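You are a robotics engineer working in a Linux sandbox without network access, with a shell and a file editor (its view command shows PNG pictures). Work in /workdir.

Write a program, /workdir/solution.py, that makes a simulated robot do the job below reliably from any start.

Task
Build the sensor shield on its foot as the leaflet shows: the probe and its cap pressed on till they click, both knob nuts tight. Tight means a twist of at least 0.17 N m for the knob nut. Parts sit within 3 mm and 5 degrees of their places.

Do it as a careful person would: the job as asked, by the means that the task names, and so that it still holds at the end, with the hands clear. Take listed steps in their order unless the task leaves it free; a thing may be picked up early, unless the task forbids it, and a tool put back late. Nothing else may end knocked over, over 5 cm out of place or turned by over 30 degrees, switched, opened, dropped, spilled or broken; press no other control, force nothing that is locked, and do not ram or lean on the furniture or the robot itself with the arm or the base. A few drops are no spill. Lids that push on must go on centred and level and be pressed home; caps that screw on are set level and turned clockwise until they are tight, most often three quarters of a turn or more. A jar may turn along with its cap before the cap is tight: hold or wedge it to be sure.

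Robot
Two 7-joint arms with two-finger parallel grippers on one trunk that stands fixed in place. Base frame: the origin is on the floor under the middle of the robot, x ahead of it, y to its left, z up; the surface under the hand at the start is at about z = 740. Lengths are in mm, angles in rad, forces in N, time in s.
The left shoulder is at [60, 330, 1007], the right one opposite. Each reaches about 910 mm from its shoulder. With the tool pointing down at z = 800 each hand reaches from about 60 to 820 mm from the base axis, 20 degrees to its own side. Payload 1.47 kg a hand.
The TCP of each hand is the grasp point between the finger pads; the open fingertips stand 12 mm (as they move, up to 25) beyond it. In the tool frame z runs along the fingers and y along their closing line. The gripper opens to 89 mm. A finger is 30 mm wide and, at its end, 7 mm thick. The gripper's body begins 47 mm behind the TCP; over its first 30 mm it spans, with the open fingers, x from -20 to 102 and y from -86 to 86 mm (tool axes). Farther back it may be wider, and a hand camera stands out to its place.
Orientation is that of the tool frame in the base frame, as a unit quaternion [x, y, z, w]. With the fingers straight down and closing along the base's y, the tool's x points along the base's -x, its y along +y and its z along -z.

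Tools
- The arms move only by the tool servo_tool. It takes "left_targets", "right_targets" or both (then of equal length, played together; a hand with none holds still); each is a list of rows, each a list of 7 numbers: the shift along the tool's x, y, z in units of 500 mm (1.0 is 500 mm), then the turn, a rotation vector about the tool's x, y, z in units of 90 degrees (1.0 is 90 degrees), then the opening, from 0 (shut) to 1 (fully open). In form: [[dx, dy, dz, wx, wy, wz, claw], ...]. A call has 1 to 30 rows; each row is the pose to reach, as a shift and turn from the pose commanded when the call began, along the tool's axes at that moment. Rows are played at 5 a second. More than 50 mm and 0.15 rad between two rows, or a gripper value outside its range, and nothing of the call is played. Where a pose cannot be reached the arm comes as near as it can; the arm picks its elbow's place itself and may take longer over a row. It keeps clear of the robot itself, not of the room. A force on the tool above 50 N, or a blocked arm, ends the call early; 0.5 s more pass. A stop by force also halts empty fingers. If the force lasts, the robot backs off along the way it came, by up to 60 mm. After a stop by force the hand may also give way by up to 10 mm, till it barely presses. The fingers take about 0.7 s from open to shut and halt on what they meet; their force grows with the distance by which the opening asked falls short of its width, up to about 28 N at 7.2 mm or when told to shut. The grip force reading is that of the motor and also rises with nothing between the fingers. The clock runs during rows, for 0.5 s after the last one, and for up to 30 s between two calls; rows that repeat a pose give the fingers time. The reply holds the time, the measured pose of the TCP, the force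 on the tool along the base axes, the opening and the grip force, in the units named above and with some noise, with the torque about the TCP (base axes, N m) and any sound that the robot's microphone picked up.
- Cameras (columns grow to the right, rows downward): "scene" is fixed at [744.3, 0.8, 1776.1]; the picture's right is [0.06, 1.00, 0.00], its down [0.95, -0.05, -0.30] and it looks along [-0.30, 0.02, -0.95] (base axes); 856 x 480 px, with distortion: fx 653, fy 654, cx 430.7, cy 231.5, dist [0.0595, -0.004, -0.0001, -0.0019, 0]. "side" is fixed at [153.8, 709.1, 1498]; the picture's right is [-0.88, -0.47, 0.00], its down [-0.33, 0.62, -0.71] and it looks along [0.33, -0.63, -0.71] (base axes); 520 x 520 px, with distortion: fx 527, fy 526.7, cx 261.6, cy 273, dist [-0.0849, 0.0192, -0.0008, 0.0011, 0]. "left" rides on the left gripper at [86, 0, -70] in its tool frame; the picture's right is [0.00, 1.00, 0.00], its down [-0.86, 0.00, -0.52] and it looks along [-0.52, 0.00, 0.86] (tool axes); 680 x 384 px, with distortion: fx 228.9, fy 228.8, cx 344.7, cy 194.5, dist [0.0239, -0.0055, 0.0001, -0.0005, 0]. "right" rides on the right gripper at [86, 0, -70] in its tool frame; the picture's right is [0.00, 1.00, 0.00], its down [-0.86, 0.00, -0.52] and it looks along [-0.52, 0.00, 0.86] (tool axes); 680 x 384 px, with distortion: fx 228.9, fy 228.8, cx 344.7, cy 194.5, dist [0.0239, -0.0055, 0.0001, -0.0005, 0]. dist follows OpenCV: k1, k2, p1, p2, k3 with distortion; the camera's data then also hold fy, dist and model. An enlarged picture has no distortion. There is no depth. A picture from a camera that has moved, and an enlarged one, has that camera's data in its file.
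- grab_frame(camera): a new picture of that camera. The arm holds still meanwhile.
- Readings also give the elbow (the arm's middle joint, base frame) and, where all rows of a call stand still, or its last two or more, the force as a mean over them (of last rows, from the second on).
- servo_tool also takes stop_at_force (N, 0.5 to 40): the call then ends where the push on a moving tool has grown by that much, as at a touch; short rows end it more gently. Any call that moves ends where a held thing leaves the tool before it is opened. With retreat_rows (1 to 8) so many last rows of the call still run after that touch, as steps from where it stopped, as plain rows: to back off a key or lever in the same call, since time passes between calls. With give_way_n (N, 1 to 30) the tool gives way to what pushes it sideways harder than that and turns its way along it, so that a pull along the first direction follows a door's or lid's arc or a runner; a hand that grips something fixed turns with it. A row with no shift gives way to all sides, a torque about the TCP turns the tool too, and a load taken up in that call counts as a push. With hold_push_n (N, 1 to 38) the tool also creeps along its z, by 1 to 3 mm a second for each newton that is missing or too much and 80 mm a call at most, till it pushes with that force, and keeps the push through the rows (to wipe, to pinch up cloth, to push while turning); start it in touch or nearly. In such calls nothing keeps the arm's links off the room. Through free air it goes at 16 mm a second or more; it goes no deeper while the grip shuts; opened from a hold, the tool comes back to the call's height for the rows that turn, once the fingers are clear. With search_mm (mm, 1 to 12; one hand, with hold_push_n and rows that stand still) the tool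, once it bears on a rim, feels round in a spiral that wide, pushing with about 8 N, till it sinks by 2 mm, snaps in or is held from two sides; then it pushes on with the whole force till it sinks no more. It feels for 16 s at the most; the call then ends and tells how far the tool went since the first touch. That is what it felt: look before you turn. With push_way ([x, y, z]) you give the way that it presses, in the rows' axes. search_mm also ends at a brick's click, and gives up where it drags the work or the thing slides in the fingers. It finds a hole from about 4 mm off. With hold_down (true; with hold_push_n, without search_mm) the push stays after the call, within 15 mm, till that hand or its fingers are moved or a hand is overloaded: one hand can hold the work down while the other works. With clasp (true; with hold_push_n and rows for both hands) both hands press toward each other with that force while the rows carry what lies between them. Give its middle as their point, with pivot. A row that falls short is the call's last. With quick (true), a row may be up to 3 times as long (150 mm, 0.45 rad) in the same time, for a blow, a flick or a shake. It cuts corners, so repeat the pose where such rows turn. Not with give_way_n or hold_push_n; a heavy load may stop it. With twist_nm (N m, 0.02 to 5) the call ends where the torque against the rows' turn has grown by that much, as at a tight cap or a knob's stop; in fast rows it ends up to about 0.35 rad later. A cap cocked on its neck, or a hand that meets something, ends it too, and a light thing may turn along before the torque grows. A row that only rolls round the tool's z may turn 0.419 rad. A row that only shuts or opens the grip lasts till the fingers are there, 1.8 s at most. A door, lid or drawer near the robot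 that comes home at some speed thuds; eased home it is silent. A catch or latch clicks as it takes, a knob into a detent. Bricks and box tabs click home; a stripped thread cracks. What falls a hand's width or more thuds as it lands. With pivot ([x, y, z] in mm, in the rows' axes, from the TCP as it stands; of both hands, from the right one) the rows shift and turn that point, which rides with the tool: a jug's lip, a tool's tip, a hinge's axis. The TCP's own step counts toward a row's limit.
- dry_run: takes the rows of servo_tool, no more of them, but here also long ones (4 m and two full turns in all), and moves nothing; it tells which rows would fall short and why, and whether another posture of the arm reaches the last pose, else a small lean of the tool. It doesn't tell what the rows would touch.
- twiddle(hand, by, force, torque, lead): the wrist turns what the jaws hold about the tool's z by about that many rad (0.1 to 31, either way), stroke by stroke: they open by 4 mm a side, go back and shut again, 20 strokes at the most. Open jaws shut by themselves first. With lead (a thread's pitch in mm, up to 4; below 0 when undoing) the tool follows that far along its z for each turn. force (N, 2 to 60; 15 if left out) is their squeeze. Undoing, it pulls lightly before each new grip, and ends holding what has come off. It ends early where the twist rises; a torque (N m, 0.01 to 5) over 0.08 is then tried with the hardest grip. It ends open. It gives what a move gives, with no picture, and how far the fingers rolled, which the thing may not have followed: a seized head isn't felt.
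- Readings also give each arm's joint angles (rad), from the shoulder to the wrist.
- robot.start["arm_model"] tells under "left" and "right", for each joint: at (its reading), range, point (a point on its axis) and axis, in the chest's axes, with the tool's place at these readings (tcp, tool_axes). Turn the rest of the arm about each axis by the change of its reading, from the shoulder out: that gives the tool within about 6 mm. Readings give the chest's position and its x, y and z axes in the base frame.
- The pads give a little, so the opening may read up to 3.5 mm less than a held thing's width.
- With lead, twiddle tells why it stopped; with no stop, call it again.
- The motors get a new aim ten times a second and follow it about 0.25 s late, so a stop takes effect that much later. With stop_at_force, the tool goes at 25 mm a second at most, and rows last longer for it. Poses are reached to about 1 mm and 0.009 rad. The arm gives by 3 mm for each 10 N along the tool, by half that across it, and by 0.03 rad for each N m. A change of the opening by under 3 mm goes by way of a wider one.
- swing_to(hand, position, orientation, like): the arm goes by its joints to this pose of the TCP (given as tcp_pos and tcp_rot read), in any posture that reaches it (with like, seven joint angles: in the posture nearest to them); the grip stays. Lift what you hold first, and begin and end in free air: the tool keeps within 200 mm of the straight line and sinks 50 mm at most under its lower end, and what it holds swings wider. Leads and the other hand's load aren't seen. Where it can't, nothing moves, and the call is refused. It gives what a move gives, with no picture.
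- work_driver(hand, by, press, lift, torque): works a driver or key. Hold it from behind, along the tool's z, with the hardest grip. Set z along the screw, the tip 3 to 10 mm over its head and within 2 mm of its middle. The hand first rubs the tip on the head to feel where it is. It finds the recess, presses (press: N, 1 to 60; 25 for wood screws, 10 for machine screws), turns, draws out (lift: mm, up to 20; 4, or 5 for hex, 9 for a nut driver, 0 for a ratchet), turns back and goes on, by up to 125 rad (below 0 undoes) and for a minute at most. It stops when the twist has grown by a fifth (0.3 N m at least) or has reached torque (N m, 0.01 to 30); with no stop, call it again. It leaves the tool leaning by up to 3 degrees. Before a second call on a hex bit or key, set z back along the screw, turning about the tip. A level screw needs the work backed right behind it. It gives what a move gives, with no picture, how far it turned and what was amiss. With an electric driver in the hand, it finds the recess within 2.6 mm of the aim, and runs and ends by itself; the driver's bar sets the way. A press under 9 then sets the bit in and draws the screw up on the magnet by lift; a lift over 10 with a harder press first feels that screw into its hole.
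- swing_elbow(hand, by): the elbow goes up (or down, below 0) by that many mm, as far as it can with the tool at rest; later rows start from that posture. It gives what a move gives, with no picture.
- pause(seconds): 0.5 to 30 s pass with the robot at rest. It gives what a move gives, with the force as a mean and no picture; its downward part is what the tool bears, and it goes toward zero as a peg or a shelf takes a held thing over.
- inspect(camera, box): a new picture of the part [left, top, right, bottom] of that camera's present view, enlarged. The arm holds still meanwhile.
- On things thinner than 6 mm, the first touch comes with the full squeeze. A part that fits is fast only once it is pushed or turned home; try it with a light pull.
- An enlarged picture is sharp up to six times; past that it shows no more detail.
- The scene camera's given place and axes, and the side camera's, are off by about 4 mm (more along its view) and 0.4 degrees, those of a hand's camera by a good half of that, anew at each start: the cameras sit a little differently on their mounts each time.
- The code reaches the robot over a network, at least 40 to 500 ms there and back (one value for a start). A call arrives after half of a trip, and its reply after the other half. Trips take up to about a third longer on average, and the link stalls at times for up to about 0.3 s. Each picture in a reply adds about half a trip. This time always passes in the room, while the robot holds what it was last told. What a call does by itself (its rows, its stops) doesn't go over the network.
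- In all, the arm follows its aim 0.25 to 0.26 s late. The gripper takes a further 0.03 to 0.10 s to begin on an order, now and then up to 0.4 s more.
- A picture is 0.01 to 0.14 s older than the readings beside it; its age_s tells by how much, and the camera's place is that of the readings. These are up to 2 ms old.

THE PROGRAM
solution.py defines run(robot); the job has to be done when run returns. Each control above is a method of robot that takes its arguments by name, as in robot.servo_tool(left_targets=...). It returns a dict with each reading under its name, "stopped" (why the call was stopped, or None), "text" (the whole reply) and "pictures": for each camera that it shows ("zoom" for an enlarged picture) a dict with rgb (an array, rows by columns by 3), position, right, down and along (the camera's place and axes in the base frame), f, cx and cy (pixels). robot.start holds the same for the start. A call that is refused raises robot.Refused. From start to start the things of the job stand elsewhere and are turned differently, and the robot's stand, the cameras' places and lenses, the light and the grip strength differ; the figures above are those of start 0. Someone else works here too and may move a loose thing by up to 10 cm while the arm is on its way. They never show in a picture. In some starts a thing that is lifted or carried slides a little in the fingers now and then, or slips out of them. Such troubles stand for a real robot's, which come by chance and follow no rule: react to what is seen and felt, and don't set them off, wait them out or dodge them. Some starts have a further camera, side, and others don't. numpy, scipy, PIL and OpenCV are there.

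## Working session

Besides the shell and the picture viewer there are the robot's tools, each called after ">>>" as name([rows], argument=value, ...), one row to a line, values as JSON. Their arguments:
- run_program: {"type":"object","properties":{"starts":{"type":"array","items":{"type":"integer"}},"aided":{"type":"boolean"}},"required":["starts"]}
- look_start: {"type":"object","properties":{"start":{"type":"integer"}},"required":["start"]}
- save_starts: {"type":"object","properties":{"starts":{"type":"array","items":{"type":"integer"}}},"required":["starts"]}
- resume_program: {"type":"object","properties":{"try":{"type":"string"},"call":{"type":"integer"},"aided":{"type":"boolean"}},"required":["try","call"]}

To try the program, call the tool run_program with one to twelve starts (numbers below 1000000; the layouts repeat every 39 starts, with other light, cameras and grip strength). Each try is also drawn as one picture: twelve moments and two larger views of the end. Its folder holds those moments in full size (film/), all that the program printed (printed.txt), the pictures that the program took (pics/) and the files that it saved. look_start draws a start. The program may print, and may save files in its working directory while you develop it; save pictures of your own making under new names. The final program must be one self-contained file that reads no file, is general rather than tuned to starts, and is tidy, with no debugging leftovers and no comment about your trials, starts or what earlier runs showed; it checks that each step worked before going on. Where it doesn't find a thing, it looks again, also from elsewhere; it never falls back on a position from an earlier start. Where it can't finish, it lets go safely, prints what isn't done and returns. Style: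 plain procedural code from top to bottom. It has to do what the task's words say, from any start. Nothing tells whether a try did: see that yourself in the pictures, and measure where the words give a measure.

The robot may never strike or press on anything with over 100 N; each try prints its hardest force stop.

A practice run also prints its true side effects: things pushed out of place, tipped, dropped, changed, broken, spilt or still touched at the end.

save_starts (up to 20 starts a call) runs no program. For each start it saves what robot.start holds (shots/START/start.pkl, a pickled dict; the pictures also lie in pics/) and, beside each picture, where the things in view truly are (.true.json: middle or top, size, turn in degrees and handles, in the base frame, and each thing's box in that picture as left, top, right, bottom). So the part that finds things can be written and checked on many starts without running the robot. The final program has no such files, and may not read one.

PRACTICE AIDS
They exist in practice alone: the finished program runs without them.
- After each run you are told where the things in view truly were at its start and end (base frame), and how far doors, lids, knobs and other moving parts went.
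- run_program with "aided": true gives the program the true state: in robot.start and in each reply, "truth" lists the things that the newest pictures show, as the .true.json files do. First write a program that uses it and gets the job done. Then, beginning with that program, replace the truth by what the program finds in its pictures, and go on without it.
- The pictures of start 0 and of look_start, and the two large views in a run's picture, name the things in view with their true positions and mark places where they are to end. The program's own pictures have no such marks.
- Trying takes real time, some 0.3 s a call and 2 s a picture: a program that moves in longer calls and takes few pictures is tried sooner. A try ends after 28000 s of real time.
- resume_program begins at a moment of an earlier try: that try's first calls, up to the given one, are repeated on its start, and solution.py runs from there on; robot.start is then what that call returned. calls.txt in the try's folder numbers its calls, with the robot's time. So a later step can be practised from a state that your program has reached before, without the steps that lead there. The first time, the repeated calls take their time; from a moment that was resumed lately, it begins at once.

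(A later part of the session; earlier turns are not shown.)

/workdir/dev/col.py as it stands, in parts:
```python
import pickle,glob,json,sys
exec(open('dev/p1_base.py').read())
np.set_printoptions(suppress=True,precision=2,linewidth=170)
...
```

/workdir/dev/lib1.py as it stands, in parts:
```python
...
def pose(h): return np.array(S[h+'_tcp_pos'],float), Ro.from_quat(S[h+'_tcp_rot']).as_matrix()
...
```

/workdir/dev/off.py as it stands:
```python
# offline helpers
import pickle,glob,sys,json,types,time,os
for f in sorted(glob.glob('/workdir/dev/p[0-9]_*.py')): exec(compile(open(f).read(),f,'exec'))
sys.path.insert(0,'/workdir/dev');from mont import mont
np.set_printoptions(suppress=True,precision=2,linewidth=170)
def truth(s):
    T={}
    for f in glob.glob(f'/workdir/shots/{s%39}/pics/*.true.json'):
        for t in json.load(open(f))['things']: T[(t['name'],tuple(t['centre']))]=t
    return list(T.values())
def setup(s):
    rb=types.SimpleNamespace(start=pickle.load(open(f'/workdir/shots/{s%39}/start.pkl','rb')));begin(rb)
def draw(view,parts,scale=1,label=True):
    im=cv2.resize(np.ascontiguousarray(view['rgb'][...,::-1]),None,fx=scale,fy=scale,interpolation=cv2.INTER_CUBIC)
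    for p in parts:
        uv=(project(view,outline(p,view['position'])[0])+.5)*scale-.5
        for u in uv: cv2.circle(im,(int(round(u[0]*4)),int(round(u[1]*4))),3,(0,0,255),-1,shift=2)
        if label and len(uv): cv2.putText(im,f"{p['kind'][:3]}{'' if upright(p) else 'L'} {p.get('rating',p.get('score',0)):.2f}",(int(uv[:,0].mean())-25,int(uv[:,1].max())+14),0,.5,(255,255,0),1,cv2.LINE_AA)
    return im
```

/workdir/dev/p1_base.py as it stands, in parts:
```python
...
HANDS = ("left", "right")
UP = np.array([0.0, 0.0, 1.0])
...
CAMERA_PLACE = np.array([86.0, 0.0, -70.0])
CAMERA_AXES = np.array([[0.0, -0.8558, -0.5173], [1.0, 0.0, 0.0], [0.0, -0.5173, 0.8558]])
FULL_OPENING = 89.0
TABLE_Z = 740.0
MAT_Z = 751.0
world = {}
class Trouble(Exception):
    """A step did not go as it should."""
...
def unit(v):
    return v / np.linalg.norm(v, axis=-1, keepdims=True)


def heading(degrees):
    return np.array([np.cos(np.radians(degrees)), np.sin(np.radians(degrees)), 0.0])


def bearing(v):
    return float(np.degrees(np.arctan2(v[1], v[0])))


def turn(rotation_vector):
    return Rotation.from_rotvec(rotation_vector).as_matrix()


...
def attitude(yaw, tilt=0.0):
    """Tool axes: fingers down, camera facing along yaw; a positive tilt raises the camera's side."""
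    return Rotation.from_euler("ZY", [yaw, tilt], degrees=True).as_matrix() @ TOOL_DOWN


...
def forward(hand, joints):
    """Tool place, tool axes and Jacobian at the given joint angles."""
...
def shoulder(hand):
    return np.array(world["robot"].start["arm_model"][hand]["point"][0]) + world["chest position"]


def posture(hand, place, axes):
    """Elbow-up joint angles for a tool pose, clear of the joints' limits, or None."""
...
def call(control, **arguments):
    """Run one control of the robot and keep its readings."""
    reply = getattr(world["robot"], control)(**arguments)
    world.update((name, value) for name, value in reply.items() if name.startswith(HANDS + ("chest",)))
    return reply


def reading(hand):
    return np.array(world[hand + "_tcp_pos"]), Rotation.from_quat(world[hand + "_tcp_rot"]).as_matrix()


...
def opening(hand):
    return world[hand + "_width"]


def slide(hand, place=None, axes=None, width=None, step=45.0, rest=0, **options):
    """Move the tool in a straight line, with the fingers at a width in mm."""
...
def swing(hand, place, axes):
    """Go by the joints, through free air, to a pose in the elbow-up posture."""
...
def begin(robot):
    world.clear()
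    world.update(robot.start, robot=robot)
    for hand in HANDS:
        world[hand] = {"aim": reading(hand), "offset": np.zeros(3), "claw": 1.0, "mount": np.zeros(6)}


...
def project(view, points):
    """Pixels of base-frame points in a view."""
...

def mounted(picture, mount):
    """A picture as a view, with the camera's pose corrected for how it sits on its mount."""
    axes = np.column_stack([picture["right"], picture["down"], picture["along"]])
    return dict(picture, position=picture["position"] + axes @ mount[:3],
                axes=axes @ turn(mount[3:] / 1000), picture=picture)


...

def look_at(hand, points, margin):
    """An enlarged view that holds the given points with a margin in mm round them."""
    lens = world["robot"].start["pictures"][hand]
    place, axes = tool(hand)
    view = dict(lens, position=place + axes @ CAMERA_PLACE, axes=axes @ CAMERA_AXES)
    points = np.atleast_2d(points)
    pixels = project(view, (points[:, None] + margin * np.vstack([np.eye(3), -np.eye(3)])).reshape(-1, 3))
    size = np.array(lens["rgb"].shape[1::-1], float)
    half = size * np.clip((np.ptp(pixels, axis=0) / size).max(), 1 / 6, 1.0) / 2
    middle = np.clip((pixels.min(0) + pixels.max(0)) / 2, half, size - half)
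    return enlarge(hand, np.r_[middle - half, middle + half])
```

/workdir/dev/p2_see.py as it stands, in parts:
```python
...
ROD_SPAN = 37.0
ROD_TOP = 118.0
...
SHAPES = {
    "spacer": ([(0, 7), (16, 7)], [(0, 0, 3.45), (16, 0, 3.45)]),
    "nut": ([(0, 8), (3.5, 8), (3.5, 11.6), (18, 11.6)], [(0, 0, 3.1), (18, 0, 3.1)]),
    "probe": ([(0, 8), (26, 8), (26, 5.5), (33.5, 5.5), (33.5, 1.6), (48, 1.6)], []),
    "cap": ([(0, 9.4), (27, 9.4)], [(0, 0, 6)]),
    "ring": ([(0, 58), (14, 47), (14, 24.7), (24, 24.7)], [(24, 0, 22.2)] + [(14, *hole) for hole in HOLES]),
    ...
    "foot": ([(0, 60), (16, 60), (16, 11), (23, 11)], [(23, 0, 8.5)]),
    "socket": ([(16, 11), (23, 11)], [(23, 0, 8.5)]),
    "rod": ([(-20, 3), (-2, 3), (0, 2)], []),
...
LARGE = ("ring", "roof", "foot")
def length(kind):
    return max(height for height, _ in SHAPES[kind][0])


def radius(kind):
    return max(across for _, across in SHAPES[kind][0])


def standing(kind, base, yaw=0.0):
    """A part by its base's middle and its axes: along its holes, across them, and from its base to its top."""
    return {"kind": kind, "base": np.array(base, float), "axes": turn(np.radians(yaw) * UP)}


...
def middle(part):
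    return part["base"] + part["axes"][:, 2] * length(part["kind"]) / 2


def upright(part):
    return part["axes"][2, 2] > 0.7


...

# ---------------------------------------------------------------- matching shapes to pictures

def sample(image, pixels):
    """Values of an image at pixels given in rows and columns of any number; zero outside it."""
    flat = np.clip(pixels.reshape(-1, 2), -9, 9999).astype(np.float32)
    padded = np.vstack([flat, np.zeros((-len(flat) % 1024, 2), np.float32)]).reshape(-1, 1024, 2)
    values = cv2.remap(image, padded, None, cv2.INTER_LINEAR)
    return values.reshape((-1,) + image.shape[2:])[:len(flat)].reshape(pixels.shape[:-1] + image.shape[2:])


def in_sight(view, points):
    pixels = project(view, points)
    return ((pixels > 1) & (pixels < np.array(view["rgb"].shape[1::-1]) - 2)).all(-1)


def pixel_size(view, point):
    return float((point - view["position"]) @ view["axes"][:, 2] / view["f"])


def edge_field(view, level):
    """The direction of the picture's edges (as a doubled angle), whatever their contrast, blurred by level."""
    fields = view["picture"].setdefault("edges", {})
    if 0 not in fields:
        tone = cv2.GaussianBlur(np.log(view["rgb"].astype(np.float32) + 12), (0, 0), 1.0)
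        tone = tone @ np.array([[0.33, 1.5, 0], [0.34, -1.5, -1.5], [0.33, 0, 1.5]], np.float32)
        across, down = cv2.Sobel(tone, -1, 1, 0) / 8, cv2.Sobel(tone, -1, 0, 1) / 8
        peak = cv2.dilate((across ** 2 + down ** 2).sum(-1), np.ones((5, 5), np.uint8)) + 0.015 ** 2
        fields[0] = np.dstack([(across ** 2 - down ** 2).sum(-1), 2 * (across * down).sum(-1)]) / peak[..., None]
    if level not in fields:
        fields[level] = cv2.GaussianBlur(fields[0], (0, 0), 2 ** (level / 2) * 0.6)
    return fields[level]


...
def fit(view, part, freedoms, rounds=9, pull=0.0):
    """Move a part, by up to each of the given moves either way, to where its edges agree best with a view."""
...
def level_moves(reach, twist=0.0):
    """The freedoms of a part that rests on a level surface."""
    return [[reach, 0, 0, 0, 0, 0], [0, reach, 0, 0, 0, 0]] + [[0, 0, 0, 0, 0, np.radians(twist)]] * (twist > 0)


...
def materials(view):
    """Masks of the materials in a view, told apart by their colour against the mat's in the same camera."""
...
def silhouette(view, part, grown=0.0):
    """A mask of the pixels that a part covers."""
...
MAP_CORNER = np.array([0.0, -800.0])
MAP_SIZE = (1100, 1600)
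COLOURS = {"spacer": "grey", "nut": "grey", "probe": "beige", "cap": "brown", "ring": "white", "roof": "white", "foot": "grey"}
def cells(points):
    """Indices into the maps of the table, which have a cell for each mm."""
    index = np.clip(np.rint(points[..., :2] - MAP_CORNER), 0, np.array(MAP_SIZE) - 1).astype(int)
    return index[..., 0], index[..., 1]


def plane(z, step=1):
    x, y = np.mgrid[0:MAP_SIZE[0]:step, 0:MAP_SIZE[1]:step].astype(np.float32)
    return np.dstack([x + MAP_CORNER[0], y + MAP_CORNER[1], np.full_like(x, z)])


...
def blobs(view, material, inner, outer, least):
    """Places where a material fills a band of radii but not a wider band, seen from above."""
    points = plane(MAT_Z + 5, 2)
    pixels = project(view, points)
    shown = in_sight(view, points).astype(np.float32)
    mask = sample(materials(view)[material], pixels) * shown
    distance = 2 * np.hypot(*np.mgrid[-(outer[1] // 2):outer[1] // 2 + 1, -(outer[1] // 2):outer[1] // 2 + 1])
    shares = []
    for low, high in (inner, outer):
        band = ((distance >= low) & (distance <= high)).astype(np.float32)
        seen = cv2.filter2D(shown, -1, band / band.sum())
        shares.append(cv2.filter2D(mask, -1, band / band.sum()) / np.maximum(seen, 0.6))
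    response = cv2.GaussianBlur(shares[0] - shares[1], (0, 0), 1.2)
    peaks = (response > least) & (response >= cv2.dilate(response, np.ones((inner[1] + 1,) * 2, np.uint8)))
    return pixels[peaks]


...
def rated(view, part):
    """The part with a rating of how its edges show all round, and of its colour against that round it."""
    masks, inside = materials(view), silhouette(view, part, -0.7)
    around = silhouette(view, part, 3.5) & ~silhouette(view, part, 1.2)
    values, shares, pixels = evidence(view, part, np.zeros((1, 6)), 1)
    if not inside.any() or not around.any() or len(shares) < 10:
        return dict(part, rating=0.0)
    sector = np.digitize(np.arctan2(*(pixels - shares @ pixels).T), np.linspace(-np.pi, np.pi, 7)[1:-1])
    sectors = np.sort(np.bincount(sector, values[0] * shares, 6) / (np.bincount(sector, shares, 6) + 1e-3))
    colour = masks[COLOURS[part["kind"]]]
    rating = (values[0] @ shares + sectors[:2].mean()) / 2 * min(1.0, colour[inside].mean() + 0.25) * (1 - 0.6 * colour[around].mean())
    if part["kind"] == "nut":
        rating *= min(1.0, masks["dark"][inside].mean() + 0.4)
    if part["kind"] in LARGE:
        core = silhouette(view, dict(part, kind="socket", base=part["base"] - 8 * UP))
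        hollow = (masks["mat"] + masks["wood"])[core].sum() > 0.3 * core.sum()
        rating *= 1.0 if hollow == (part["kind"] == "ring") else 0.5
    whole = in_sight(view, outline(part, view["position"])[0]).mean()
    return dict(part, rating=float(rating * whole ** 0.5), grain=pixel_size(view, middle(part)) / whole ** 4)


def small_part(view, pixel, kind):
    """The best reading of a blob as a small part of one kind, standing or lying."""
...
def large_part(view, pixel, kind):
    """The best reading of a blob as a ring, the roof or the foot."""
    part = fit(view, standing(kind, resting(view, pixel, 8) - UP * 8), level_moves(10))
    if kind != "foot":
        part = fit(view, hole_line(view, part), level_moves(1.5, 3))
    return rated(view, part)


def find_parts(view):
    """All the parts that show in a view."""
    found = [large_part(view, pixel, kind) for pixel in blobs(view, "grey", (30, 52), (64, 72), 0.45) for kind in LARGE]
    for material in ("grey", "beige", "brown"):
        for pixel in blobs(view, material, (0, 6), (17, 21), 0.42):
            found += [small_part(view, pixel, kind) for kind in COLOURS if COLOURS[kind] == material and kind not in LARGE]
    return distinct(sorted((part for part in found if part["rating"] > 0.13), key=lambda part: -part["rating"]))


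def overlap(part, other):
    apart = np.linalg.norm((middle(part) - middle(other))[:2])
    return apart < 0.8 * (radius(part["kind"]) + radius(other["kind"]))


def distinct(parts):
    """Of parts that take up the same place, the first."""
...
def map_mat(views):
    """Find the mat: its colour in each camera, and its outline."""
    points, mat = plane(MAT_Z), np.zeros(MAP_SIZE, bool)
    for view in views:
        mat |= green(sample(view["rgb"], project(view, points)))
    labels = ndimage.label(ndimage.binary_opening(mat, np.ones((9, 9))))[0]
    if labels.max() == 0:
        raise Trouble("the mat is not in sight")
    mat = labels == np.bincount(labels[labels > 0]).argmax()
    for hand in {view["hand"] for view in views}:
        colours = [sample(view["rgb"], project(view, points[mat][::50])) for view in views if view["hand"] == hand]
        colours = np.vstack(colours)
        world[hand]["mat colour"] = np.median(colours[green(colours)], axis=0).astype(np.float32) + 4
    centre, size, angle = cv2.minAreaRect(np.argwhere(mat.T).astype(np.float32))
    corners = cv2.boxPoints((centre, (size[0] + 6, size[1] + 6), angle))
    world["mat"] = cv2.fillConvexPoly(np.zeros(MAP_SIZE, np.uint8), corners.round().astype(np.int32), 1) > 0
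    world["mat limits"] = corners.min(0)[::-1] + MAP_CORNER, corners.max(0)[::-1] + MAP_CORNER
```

View /tmp/a.png

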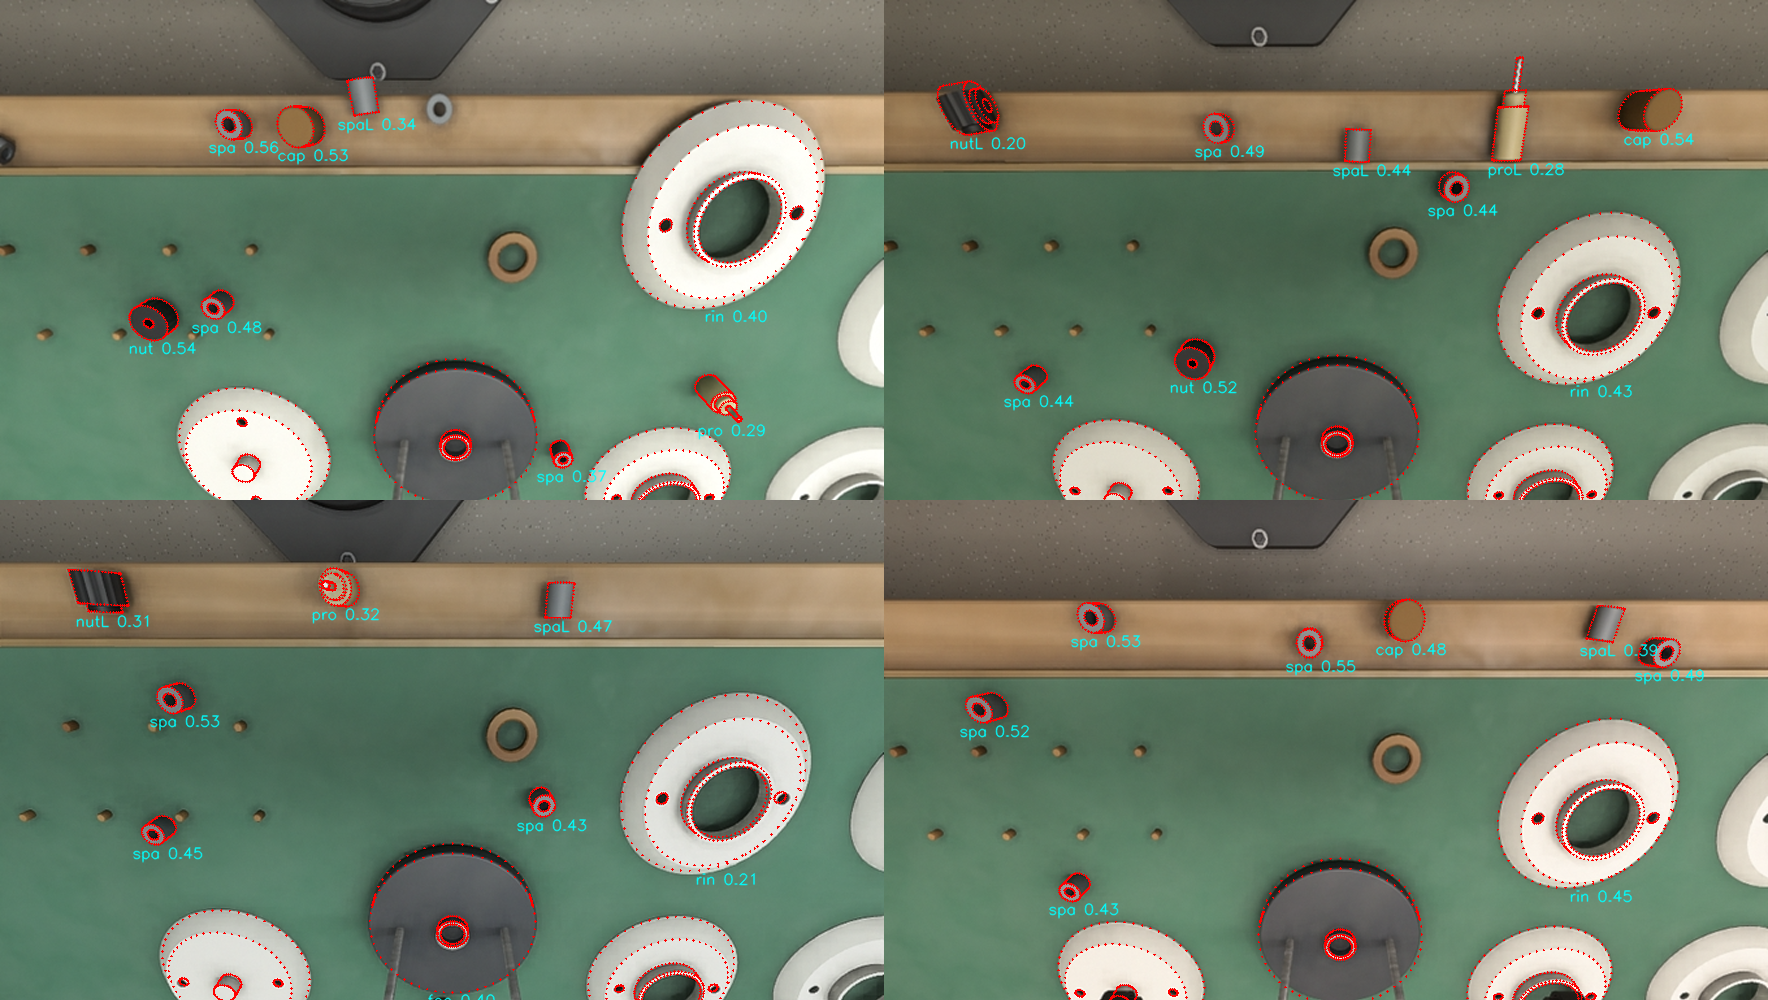

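```bash
cd /workdir; python3 - <<'EOF'
s=open('dev/p2_see.py').read()
def rep(a,b):
    global s
    assert s.count(a)==1,a
    s=s.replace(a,b)
rep('''    mask = sample(materials(view)[material], pixels) * shown
''','''    mask = cv2.morphologyEx(sample(materials(view)[material], pixels), cv2.MORPH_CLOSE, np.ones((5, 5), np.uint8)) * shown
''')
open('dev/p2_see.py','w').write(s)

s=open('dev/p1_base.py').read()
rep('''    reply = getattr(world["robot"], control)(**arguments)
''','''    try:
        reply = getattr(world["robot"], control)(**arguments)
    except world["robot"].Refused as refusal:
        raise Trouble(f"{control} was refused: {refusal}") from refusal
''')
rep('''"claw": 1.0, "mount": np.zeros(6)}''','''"claw": 1.0, "mount": np.zeros(6),
                       "bias": np.zeros(3), "held": None, "parked": False}''')
a=s.index('def mounted(');b=s.index('def look_at(')
s=s[:a]+'''def mounted(hand, picture, mount=None, bias=None):
    """A picture as a view, with the camera's pose corrected for its mount and for the arm's bias."""
    mount, bias = (world[hand]["mount"], world[hand]["bias"]) if mount is None else (mount, bias)
    axes = np.column_stack([picture["right"], picture["down"], picture["along"]])
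    tool_axes = axes @ CAMERA_AXES.T
    return dict(picture, position=picture["position"] + axes @ mount[:3] - bias, axes=axes @ turn(mount[3:] / 1000),
                tool=(picture["position"] - tool_axes @ CAMERA_PLACE - bias, tool_axes), picture=picture, hand=hand)


def enlarge(hand, box):
    """An enlarged view from a hand's camera; the camera's place also tells the tool's pose."""
    view = mounted(hand, call("inspect", camera=hand, box=[float(edge) for edge in box])["pictures"]["zoom"])
    world[hand]["offset"] = view["tool"][0] - reading(hand)[0]
    return view


'''+s[b:]
open('dev/p1_base.py','w').write(s)
EOF
cat > dev/p3_map.py <<'EOF'


# ---------------------------------------------------------------- the table as a height map

def map_ground(views):
    """Heights of all that is no part: table, mat, the mat's pegs, and whatever stands round the mat."""
    mat, table, pegs = world["mat"], plane(TABLE_Z), plane(MAT_Z + 5)
    seen, wood, felt, orange = (np.zeros(MAP_SIZE, bool) for _ in range(4))
    for view in views:
        masks, pixels = materials(view), project(view, pegs)
        seen |= in_sight(view, table)
        wood |= sample(masks["wood"], project(view, table)) > 0.5
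        felt |= sample(masks["mat"], pixels) > 0.5
        others = np.any([silhouette(view, part, 2.0) for part in find_parts(view)] + [masks["mat"] > 0], axis=0)
        orange |= sample((masks["wood"] + masks["brown"] + masks["beige"]) * ~others, pixels) > 0.5
    ground = np.where(mat, MAT_Z, TABLE_Z).astype(np.float32)
    inner = cv2.erode(mat.astype(np.uint8), np.ones((17, 17), np.uint8)) > 0
    ground[ndimage.binary_opening(orange & ~felt & inner, np.ones((2, 2)))] = MAT_Z + 10
    beyond = table[..., 0] > world["mat limits"][0][0]
    margin = cv2.dilate(mat.astype(np.uint8), np.ones((17, 17), np.uint8)) > 0
    unknown = cv2.morphologyEx((~wood & ~margin & beyond).astype(np.uint8), cv2.MORPH_OPEN, np.ones((45, 45), np.uint8))
    depth = cv2.distanceTransform(unknown, cv2.DIST_L2, 3)
    behind = table[..., 0] > world["mat limits"][1][0]
    ground[unknown > 0] = (TABLE_Z + np.where(seen & behind, np.minimum(100 + 3 * depth, 260), 105))[unknown > 0]
    ground[np.hypot(table[..., 0], table[..., 1]) < 110] = 1100
    world["ground"] = ground


def paint(heights, part):
    """Raise a height map to the top of a part."""
    reach = int(radius(part["kind"]) + length(part["kind"]) / 2) + 2
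    x, y = cells(middle(part))
    window = heights[max(x - reach, 0):x + reach, max(y - reach, 0):y + reach]
    steps = np.indices(window.shape).transpose(1, 2, 0) + [max(x - reach, 0), max(y - reach, 0)] + MAP_CORNER - part["base"][:2]
    corners = np.array(SHAPES[part["kind"]][0], float)
    if upright(part):
        across = np.linalg.norm(steps, axis=-1)
        rim = np.maximum.accumulate(corners[::-1, 1]) + 1e-3 * np.arange(len(corners))
        top = np.interp(across, rim, corners[::-1, 0], right=-999)
    else:
        along, across = steps @ part["axes"][:2, 2], steps @ np.cross(UP, part["axes"][:, 2])[:2]
        thickness = np.interp(along, *corners.T, left=0, right=0)
        top = np.where(abs(across) < thickness, np.sqrt(abs(thickness ** 2 - across ** 2)), -999)
    np.maximum(window, part["base"][2] + top, out=window, casting="unsafe")


def rods(foot):
    return [standing("rod", foot["base"] + side * ROD_SPAN * foot["axes"][:, 0] + ROD_TOP * UP) for side in (1, -1)]


def height_map(without=None):
    """The heights of everything but one part, with a narrow and with a wide margin round each thing."""
    heights = world["ground"].copy()
    for part in world["parts"] + world["built"] + world["rods"]:
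        if part is not without:
            paint(heights, part)
    return [cv2.dilate(heights, cv2.getStructuringElement(cv2.MORPH_ELLIPSE, (size, size))) for size in (5, 13)]


# ---------------------------------------------------------------- the hand among the things

def fingertip(width):
    """How far the fingertips stand beyond the TCP."""
    return float(np.interp(width, [0, 14, 31, 50, 67, 89], [24.4, 25.1, 25.1, 23.0, 19.8, 12.5]))


def box_points(x, y, z, spacing):
    """Points on the faces of a box."""
    ticks = [np.linspace(low, high, int((high - low) / spacing) + 2) for low, high in (x, y, z)]
    points = np.stack(np.meshgrid(*ticks), -1).reshape(-1, 3)
    return points[((points == points.min(0)) | (points == points.max(0))).any(1)]


@functools.cache
def hand_points(width):
    """Points on the gripper, its camera and the wrist, in the tool's axes."""
    gap, tip = width / 2, fingertip(width)
    finger = [box_points((-15, 15), (gap, gap + 7), (tip - 40, tip), 3.5),
              box_points((-10, 10), (gap + 7, gap + 14), (tip - 48, tip - 7), 5)]
    finger += [box_points((-13, 13), (gap + out, gap + out + 8), (tip - 40 - 0.55 * out, tip - 35 - 0.55 * out), 6)
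               for out in range(14, 48, 8)]
    finger = np.vstack(finger)
    body = [box_points((-23, 23), (-54, 54), (-80, -45), 6), box_points((-38, 38), (-54, 54), (-150, -80), 9),
            box_points((-55, -30), (-19, 19), (-118, -75), 7), box_points((68, 106), (-24, 24), (-95, -55), 7),
            box_points((38, 68), (-8, 8), (-125, -85), 7), box_points((-60, 60), (-60, 60), (-300, -150), 25)]
    return np.vstack([finger, finger * [1, -1, 1]] + body)


def load_points(held):
    """Points on a held part, in the tool's axes."""
    circle = np.array([heading(angle) for angle in range(0, 360, 10)])
    points = np.vstack([circle * across + height * UP for height, across in SHAPES[held["kind"]][0]])
    return held["base"] + points @ held["axes"].T


def headroom(heights, points, place, axes):
    """How far points that ride with the tool could go down from a pose before they touch something."""
    points = place + points @ axes.T
    return float((points[:, 2] - heights[cells(points)]).min())


def raised(place, height):
    return np.array([place[0], place[1], max(place[2], height)])


def route(hand, place, axes, height):
    """Poses along the way to a pose, with both ends raised to a height; None where that is out of reach."""
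    start, start_axes = tool(hand)
    first = np.array(world[hand + "_joint angles"]) if height <= start[2] else posture(hand, raised(start, height), start_axes)
    last = posture(hand, raised(place, height), axes)
    if first is None or last is None:
        return None
    return [forward(hand, first + share * (last - first))[:2] for share in np.linspace(0, 1, 25)]


def travel(hand, place, axes):
    """Bring the tool to a pose over everything on the table: up as far as needed, across, and down."""
    arm = world[hand]
    heights = cv2.dilate(height_map()[1], np.ones((25, 25), np.uint8))
    points = hand_points(round(opening(hand)))
    if arm["held"]:
        points = np.vstack([points, load_points(arm["held"])])
    best, best_room = None, -np.inf
    for height in np.arange(min(tool(hand)[0][2], place[2]), 1180, 20):
        poses = route(hand, place, axes, height)
        room = min(headroom(heights, points, *pose) for pose in poses) if poses else -np.inf
        if room > best_room + 3:
            best, best_room = height, room
        if best_room > 22:
            break
    if best is None:
        raise Trouble(f"the {hand} hand finds no way to {place.round()}")
    arm["parked"] = False
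    replies = [slide(hand, raised(tool(hand)[0], best))] if best > tool(hand)[0][2] + 1 else []
    if not any(reply["stopped"] for reply in replies):
        replies.append(swing(hand, raised(place, best), axes))
    if best > place[2] + 1 and not any(reply["stopped"] for reply in replies):
        replies.append(slide(hand, place, axes))
    if any(reply["stopped"] for reply in replies) or np.linalg.norm(tool(hand)[0] - place) > 8:
        raise Trouble(f"the {hand} hand did not get to {place.round()}")


def park(hand):
    """Take a hand out to its own side, clear of the other."""
    if not world[hand]["parked"]:
        side = 1 if hand == "left" else -1
        travel(hand, shoulder(hand) + 350 * heading(side * 45) + 20 * UP, attitude(side * 135))
        world[hand]["parked"] = True


def make_way_for(hand):
    park(HANDS[1 - HANDS.index(hand)])


# ---------------------------------------------------------------- looking round

def overview(hand, point):
    """A wide view of the table round a point, from well above it."""
    make_way_for(hand)
    away = (point - shoulder(hand)) * [1, 1, 0]
    place = raised(point - unit(away) * (np.linalg.norm(away) - np.clip(np.linalg.norm(away), 290, 640)), 1000)
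    yaw = max(0, bearing(away) + 20) if hand == "left" else min(0, bearing(away) - 20)
    slide(hand, width=FULL_OPENING) if opening(hand) < 80 else None
    travel(hand, place, attitude(yaw))
    return enlarge(hand, [133, 0, 547, 234])


def survey():
    """Wide views that cover the mat and the table round it."""
    low, high = world["mat limits"]
    points = [np.array([high[0] + x, (low[1] + high[1]) / 2 + y, MAT_Z])
              for x, y in ((-250, -330), (-60, -330), (-60, 0), (-250, 0), (-250, 330), (-60, 330))]
    return [overview("right" if point[1] < 0 else "left", point) for point in points]


def loose_parts(view):
    """The parts in a view that lie on the mat or the table."""
    return [part for part in find_parts(view) if part["kind"] != "foot" and part["rating"] > 0.17
            and world["ground"][cells(middle(part))] < MAT_Z + 20
            and np.linalg.norm((middle(part) - world["built"][0]["base"])[:2]) > radius("foot") + radius(part["kind"]) - 4]


def take_stock(views):
    """List the loose parts anew from some views."""
    parts = [part for view in views for part in loose_parts(view)]
    world["parts"] = distinct(sorted(parts, key=lambda part: -part["rating"] / part["grain"] ** 0.3))


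def find_foot(views):
    """The foot, turned to where its rods show."""
    feet = [(part, view) for view in views for part in find_parts(view) if part["kind"] == "foot" and part["rating"] > 0.25]
    if not feet:
        raise Trouble("the foot is not in sight")
    base = max(feet, key=lambda found: found[0]["rating"])[0]["base"]
    return max((standing("foot", base, yaw) for yaw in range(0, 180, 5)), key=lambda foot: sum(
        fit(view, rod, level_moves(4), 2)["score"] for rod in rods(foot) for _, view in feet))


def foot_views(hand, foot):
    """Views of the socket and the rods from all round."""
    make_way_for(hand)
    centre, views = foot["base"] + 80 * UP, []
    for index, angle in enumerate(range(30, 360, 60)):
        for tilt in ((0, -20, 35), (35, 0, -20), (-20, 0, 35))[index % 3]:
            axes = attitude(bearing(centre - shoulder(hand)) + angle, tilt)
            ray = axes @ unit(np.array([-0.35, 0, 1]))
            place = centre - axes @ CAMERA_PLACE - ray * (110 - axes[2] @ -CAMERA_PLACE) / -ray[2]
            if posture(hand, place, axes) is not None and headroom(height_map()[1], hand_points(89), place, axes) > 20:
                travel(hand, place, axes)
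                views.append(look_at(hand, [rod["base"] for rod in rods(foot)] + [foot["base"] + 20 * UP], 18))
                break
    return views


def calibrate(hand, views, foot):
    """Find how a hand's camera sits on its mount, and the foot's pose as that hand has it."""
    def landmarks(values):
        posed = standing("foot", foot["base"] + values[6:9], bearing(foot["axes"][:, 0]) + values[9])
        return [dict(posed, kind="socket", base=posed["base"] + 23 * UP)] + rods(posed)

    def misses(values):
        marks = landmarks(values)
        errors = []
        for picture, index, pixel in matches:
            view, point = mounted(hand, picture, values[:6], np.zeros(3)), marks[index]["base"]
            errors += list((project(view, point) - pixel) * pixel_size(view, point) / 0.15)
        return np.r_[errors, values / [3, 3, 3, 6, 6, 6, 10, 10, 3, 10]]

    values = np.zeros(10)
    for reach in (9.0, 4.0, 1.5):
        matches = []
        for view in (mounted(hand, view["picture"], values[:6], np.zeros(3)) for view in views):
            for index, mark in enumerate(landmarks(values)):
                mark = fit(view, mark, level_moves(reach))
                if mark["score"] > 0.15:
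                    matches.append((view["picture"], index, project(view, mark["base"])))
        values = least_squares(misses, values, loss="soft_l1" if reach > 5 else "cauchy", f_scale=2.0).x
    if (abs(misses(values)[:-10].reshape(-1, 2)).max(1) < 4).sum() < 8:
        raise Trouble(f"the {hand} camera cannot make out the rods")
    world[hand]["mount"] = values[:6]
    return standing("foot", foot["base"] + values[6:9], bearing(foot["axes"][:, 0]) + values[9])


def get_bearings():
    """Map the table, calibrate both cameras on the foot, and list the parts."""
    world.update(parts=[], built=[], rods=[], ground=np.full(MAP_SIZE, 900, np.float32))
    map_mat([mounted(hand, world["pictures"][hand]) for hand in HANDS])
    views = survey()
    map_mat(views)
    foot = find_foot(views)
    map_ground(views)
    world.update(built=[foot], rods=rods(foot))
    feet = {hand: calibrate(hand, foot_views(hand, foot), foot) for hand in HANDS}
    yaw = np.mean([bearing(posed["axes"][:, 0] @ foot["axes"]) for posed in feet.values()]) + bearing(foot["axes"][:, 0])
    foot = standing("foot", [*feet["left"]["base"][:2], MAT_Z], yaw)
    for hand in HANDS:
        world[hand]["bias"] = feet[hand]["base"] - foot["base"]
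    world.update(built=[foot], rods=rods(foot))
    views = [mounted(view["hand"], {name: view["picture"][name] for name in view["picture"] if name != "parts"}) for view in views]
    map_mat(views)
    map_ground(views)
    take_stock(views)
EOF
python3 - <<'EOF'
s=open('/workdir/dev/p2_see.py').read()
def rep(a,b):
    global s
    assert s.count(a)==1,a
    s=s.replace(a,b)
rep('"socket": ([(16, 11), (23, 11)], [(23, 0, 8.5)]),','"socket": ([(-7, 11), (0, 11)], [(0, 0, 8.5)]),')
rep('base=part["base"] - 8 * UP))','base=part["base"] + 15 * UP))')
a=s.index('def find_parts');b=s.index('def overlap')
s=s[:a]+'''def find_parts(view):
    """All the parts that show in a view."""
    if "parts" not in view:
        found = [large_part(view, pixel, kind) for pixel in blobs(view, "grey", (30, 52), (64, 72), 0.45) for kind in LARGE]
        for material in ("grey", "beige", "brown"):
            for pixel in blobs(view, material, (0, 6), (17, 21), 0.42):
                found += [small_part(view, pixel, kind) for kind in COLOURS if COLOURS[kind] == material and kind not in LARGE]
        view["parts"] = distinct(sorted((part for part in found if part["rating"] > 0.13), key=lambda part: -part["rating"]))
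    return view["parts"]


'''+s[b:]
open('/workdir/dev/p2_see.py','w').write(s)
s=open('/workdir/dev/p3_map.py').read()
rep('''{name: view["picture"][name] for name in view["picture"] if name != "parts"}''','view["picture"]')
open('/workdir/dev/p3_map.py','w').write(s)
s=open('/workdir/dev/p1_base.py').read()
s='import functools\n\n'+s
open('/workdir/dev/p1_base.py','w').write(s)
EOF
cat > dev/dbg.py <<'EOF'


# ==== development only
import pickle as _pk, time as _tm, traceback as _tb
_LOG=[];_T0=_tm.time();np.set_printoptions(suppress=True,precision=2,linewidth=200)
def say(*a):
    with open('o.txt','a') as f: print(*a,file=f)
_call=call;_NOW=[0,0]
def call(control,**k):
    try: r=_call(control,**k)
    except Trouble as e: say('   !!',e);raise
    _NOW[0]=r.get('time',_NOW[0]);_NOW[1]+=1
    if control!='inspect' and (r.get('stopped') or r.get('heard') or control=='twiddle'):
        h=k.get('hand') or [x for x in HANDS if x+'_targets' in k][0]
        ex={a:b for a,b in r.items() if not a.startswith(HANDS+('chest','stop')) and a not in('pictures','text','time','truth')}
        say('   >',control,_NOW,tool(h)[0].round(1),'F',r.get(h+'_wrist_force'),'w',opening(h),(r.get('stopped') or '')[:110],ex)
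    return r
_enlarge=enlarge
def enlarge(hand,box):
    v=_enlarge(hand,box);import sys
    f=sys._getframe(1);tag=f.f_code.co_name
    if tag=='look_at': tag=f.f_back.f_code.co_name
    pic={k:x for k,x in v['picture'].items() if k!='rgb'}
    _LOG.append(dict(pic=pic,jpg=cv2.imencode('.jpg',v['rgb'],[1,97])[1],tag=tag,hand=hand,width=opening(hand),held=world[hand]['held'],time=_NOW[0],call=_NOW[1],
       mount=world[hand]['mount'],bias=world[hand]['bias'],built=list(world.get('built',[])),parts=list(world.get('parts',[]))))
    return v
def _wrap(name,show):
    f=globals()[name]
    def g(*a,**k):
        try: r=f(*a,**k)
        except Trouble as e: say(' TROUBLE in',name,_NOW,e);raise
        t=show(r,*a,**k)
        if t is not None: say(f'{name} t{_NOW[0]:.0f} c{_NOW[1]} v{len(_LOG)-1}',t)
        return r
    globals()[name]=g
def _p(p): return 'None' if not p else f"{p['kind']}{'' if upright(p) else 'L%.0f'%bearing(p['axes'][:,2])} {middle(p).round(1)} {p.get('rating',p.get('score',0)):.2f}"
def _dump():
    keep={k:world[k] for k in ('mat limits','parts','built','rods') if k in world}
    for k in ('mat','ground'):
        if k in world: keep[k]=cv2.imencode('.png',world[k].astype(np.uint16))[1]
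    for h in HANDS: keep[h]=world[h]
    _pk.dump(dict(log=_LOG,world=keep),open('log.pkl','wb'));say('real',round(_tm.time()-_T0),'sim',_NOW)
_wrap('calibrate',lambda r,h,V,f:f"{h} {len(V)} mount {world[h]['mount']} foot {r['base']} {bearing(r['axes'][:,0]):.2f}")
_wrap('take_stock',lambda r,V:' | '.join(_p(p) for p in sorted(world['parts'],key=lambda p:p['kind'])))
EOF
cat > dev/x3.py <<'EOF'
def run(robot):
    begin(robot)
    try: get_bearings()
    except Exception: say(_tb.format_exc())
    finally: _dump()
EOF
cat >> dev/off.py <<'EOF'
def load(run):
    D=pickle.load(open(run+'/log.pkl','rb'));s=int(run.rstrip('/').split('start')[1]);setup(s)
    for k,x in D['world'].items():
        if k in('mat','ground'): x=cv2.imdecode(x,-1);x=x>0 if k=='mat' else x.astype(np.float32)
        world[k]=x
    V=[]
    for e in D['log']:
        pic=dict(e['pic'],rgb=cv2.imdecode(e['jpg'],1));pic.pop('edges',None);pic.pop('materials',None)
        v=mounted(e['hand'],pic);v.update({k:e[k] for k in e if k not in('pic','jpg','parts')});v['known']=e['parts'];V.append(v)
    return V
EOF
cat dev/p[1-3]_*.py dev/dbg.py dev/x3.py > solution.py; python3 -c "import solution"; python3 dev/t_find.py 6
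```

```text
6 21s [0.34 0.36 0.37] [] foot [479. 120.] 0.56 | nut [387. -77.] 0.54 | cap [279.  35.] 0.53 | nut [596. -30.] 0.53 | capL [349. 697.] 0.17 | capL [ 655. -346.] 0.16 | capL [343. 573.] 0.15 | spacerL [412. 607.] 0.14
```

>>> run_program(starts=[18,24,37,21])

```text
start 18: the program ran to its end; ended at 85 s after 39 calls; force stops 0; side effects: none; picture: runs/013_start18/film.png
truly, at the start (base frame, mm): shield spacer middle [486.0, 77.0, 759.0], turned 91.0 degrees; shield spacer middle [436.0, -279.0, 748.0], turned 1.0 degrees; louvre ring middle [535.0, 185.0, 763.0], turned -90.0 degrees; shield spacer middle [563.0, -396.0, 748.0], turned 60.0 degrees; shield spacer middle [424.0, -90.0, 748.0], turned -40.0 degrees; louvre ring middle [535.0, 335.0, 763.0], turned -90.0 degrees; shield spacer middle [441.0, 30.0, 748.0], turned -149.0 degrees; shield spacer middle [595.0, -141.0, 759.0], turned -60.0 degrees; louvre ring middle [685.0, 185.0, 763.0], turned -90.0 degrees; shield spacer middle [564.0, -189.0, 759.0], turned -47.0 degrees; shield spacer middle [565.0, -81.0, 759.0], turned -163.0 degrees; louvre ring middle [685.0, 335.0, 763.0], turned -90.0 degrees; shield spacer middle [529.0, -338.0, 759.0], turned -19.0 degrees; shield spacer middle [540.0, -12.0, 759.0], turned 9.0 degrees; shield roof middle [680.0, -150.0, 764.0], turned -90.0 degrees; temperature probe middle [426.0, -134.0, 748.0], turned 90.0 degrees
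truly, at the end (base frame, mm): shield spacer middle [486.0, 77.0, 759.0], turned 91.0 degrees; shield spacer middle [436.0, -279.0, 748.0], turned 1.0 degrees; louvre ring middle [535.0, 185.0, 763.0], turned -90.0 degrees; shield spacer middle [563.0, -396.0, 748.0], turned 60.0 degrees; shield spacer middle [424.0, -90.0, 748.0], turned -40.0 degrees; louvre ring middle [535.0, 335.0, 763.0], turned -90.0 degrees; shield spacer middle [441.0, 30.0, 748.0], turned -149.0 degrees; shield spacer middle [595.0, -141.0, 759.0], turned -60.0 degrees; louvre ring middle [685.0, 185.0, 763.0], turned -90.0 degrees; shield spacer middle [564.0, -189.0, 759.0], turned -47.0 degrees; shield spacer middle [565.0, -81.0, 759.0], turned -163.0 degrees; louvre ring middle [685.0, 335.0, 763.0], turned -90.0 degrees; shield spacer middle [529.0, -338.0, 759.0], turned -19.0 degrees; shield spacer middle [540.0, -12.0, 759.0], turned 9.0 degrees; shield roof middle [680.0, -150.0, 764.0], turned -90.0 degrees; temperature probe middle [426.0, -134.0, 748.0], turned 90.0 degrees

start 24: the program ran to its end; ended at 89 s after 39 calls; force stops 0; side effects: none; picture: runs/013_start24/film.png
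truly, at the start (base frame, mm): shield spacer middle [337.0, -203.0, 748.0], turned 124.0 degrees; shield spacer middle [334.0, -239.0, 748.0], turned -80.0 degrees; louvre ring middle [435.0, 235.0, 763.0], turned -90.0 degrees; shield spacer middle [325.0, -145.0, 748.0], turned -29.0 degrees; shield spacer middle [641.0, -338.0, 746.0], turned 180.0 degrees; louvre ring middle [435.0, 385.0, 763.0], turned -90.0 degrees; shield spacer middle [490.0, -103.0, 759.0], turned 50.0 degrees; shield spacer middle [322.0, -276.0, 748.0], turned -20.0 degrees; louvre ring middle [585.0, 235.0, 763.0], turned -90.0 degrees; shield spacer middle [437.0, -111.0, 759.0], turned -152.0 degrees; shield spacer middle [489.0, -67.0, 759.0], turned 10.0 degrees; louvre ring middle [585.0, 385.0, 763.0], turned -90.0 degrees; shield spacer middle [385.0, -149.0, 759.0], turned 2.0 degrees; shield spacer middle [502.0, -321.0, 759.0], turned -168.0 degrees; shield roof middle [580.0, -100.0, 764.0], turned -90.0 degrees; temperature probe middle [325.0, -16.0, 748.0], turned -93.0 degrees
truly, at the end (base frame, mm): shield spacer middle [337.0, -203.0, 748.0], turned 124.0 degrees; shield spacer middle [334.0, -239.0, 748.0], turned -80.0 degrees; louvre ring middle [435.0, 235.0, 763.0], turned -90.0 degrees; shield spacer middle [325.0, -145.0, 748.0], turned -29.0 degrees; shield spacer middle [641.0, -338.0, 746.0], turned 180.0 degrees; louvre ring middle [435.0, 385.0, 763.0], turned -90.0 degrees; shield spacer middle [490.0, -103.0, 759.0], turned 50.0 degrees; shield spacer middle [322.0, -276.0, 748.0], turned -20.0 degrees; louvre ring middle [585.0, 235.0, 763.0], turned -90.0 degrees; shield spacer middle [437.0, -111.0, 759.0], turned -152.0 degrees; shield spacer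 middle [489.0, -67.0, 759.0], turned 10.0 degrees; louvre ring middle [585.0, 385.0, 763.0], turned -90.0 degrees; shield spacer middle [385.0, -149.0, 759.0], turned 2.0 degrees; shield spacer middle [502.0, -321.0, 759.0], turned -168.0 degrees; shield roof middle [580.0, -100.0, 764.0], turned -90.0 degrees; temperature probe middle [325.0, -16.0, 748.0], turned -93.0 degrees

start 37: the program ran to its end; ended at 90 s after 35 calls; force stops 0; side effects: none; picture: runs/013_start37/film.png
truly, at the start (base frame, mm): shield spacer middle [759.0, 117.0, 759.0], turned 35.0 degrees; shield spacer middle [725.0, -218.0, 759.0], turned 51.0 degrees; louvre ring middle [535.0, 335.0, 763.0], turned -90.0 degrees; shield spacer middle [504.0, 228.0, 759.0], turned -14.0 degrees; shield spacer middle [711.0, 252.0, 759.0], turned 97.0 degrees; louvre ring middle [535.0, 485.0, 763.0], turned -90.0 degrees; shield spacer middle [589.0, -239.0, 748.0], turned -55.0 degrees; shield spacer middle [439.0, -155.0, 748.0], turned 124.0 degrees; louvre ring middle [685.0, 335.0, 763.0], turned -90.0 degrees; shield spacer middle [590.0, 57.0, 759.0], turned -97.0 degrees; shield spacer middle [538.0, 137.0, 759.0], turned -152.0 degrees; louvre ring middle [685.0, 485.0, 763.0], turned -90.0 degrees; shield spacer middle [533.0, 56.0, 759.0], turned -19.0 degrees; shield spacer middle [439.0, 69.0, 748.0], turned 157.0 degrees; shield roof middle [680.0, 0.0, 764.0], turned -90.0 degrees; temperature probe middle [531.0, 14.0, 775.0], turned -123.0 degrees
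truly, at the end (base frame, mm): shield spacer middle [759.0, 117.0, 759.0], turned 35.0 degrees; shield spacer middle [725.0, -218.0, 759.0], turned 51.0 degrees; louvre ring middle [535.0, 335.0, 763.0], turned -90.0 degrees; shield spacer middle [504.0, 228.0, 759.0], turned -14.0 degrees; shield spacer middle [711.0, 252.0, 759.0], turned 97.0 degrees; louvre ring middle [535.0, 485.0, 763.0], turned -90.0 degrees; shield spacer middle [589.0, -239.0, 748.0], turned -55.0 degrees; shield spacer middle [439.0, -155.0, 748.0], turned 124.0 degrees; louvre ring middle [685.0, 335.0, 763.0], turned -90.0 degrees; shield spacer middle [590.0, 57.0, 759.0], turned -97.0 degrees; shield spacer middle [538.0, 137.0, 759.0], turned -152.0 degrees; louvre ring middle [685.0, 485.0, 763.0], turned -90.0 degrees; shield spacer middle [533.0, 56.0, 759.0], turned -19.0 degrees; shield spacer middle [439.0, 69.0, 748.0], turned 157.0 degrees; shield roof middle [680.0, 0.0, 764.0], turned -90.0 degrees; temperature probe middle [531.0, 14.0, 775.0], turned -123.0 degrees

start 21: the program ran to its end; ended at 87 s after 39 calls; force stops 0; side effects: none; picture: runs/013_start21/film.png
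truly, at the start (base frame, mm): shield spacer middle [445.0, -446.0, 748.0], turned 124.0 degrees; shield spacer middle [421.0, -215.0, 759.0], turned -120.0 degrees; louvre ring middle [378.0, 112.0, 763.0], turned 179.0 degrees; shield spacer middle [281.0, -33.0, 748.0], turned -165.0 degrees; shield spacer middle [611.0, -15.0, 759.0], turned -151.0 degrees; louvre ring middle [385.0, 285.0, 763.0], turned -90.0 degrees; shield spacer middle [363.0, -195.0, 759.0], turned 104.0 degrees; shield spacer middle [333.0, 23.0, 759.0], turned -129.0 degrees; louvre ring middle [535.0, 135.0, 763.0], turned -90.0 degrees; shield spacer middle [395.0, -43.0, 759.0], turned -31.0 degrees; shield spacer middle [360.0, -424.0, 759.0], turned -74.0 degrees; louvre ring middle [535.0, 285.0, 763.0], turned -90.0 degrees; shield spacer middle [398.0, -96.0, 759.0], turned 10.0 degrees; shield spacer middle [310.0, -439.0, 748.0], turned 86.0 degrees; shield roof middle [520.0, -172.0, 764.0], turned -180.0 degrees; temperature probe middle [308.0, -235.0, 775.0], turned 104.0 degrees
truly, at the end (base frame, mm): shield spacer middle [445.0, -446.0, 748.0], turned 124.0 degrees; shield spacer middle [421.0, -215.0, 759.0], turned -120.0 degrees; louvre ring middle [378.0, 112.0, 763.0], turned 179.0 degrees; shield spacer middle [281.0, -33.0, 748.0], turned -165.0 degrees; shield spacer middle [611.0, -15.0, 759.0], turned -151.0 degrees; louvre ring middle [385.0, 285.0, 763.0], turned -90.0 degrees; shield spacer middle [363.0, -195.0, 759.0], turned 104.0 degrees; shield spacer middle [333.0, 23.0, 759.0], turned -129.0 degrees; louvre ring middle [535.0, 135.0, 763.0], turned -90.0 degrees; shield spacer middle [395.0, -43.0, 759.0], turned -31.0 degrees; shield spacer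 middle [360.0, -424.0, 759.0], turned -74.0 degrees; louvre ring middle [535.0, 285.0, 763.0], turned -90.0 degrees; shield spacer middle [398.0, -96.0, 759.0], turned 10.0 degrees; shield spacer middle [310.0, -439.0, 748.0], turned 86.0 degrees; shield roof middle [520.0, -172.0, 764.0], turned -180.0 degrees; temperature probe middle [308.0, -235.0, 775.0], turned 104.0 degrees
```

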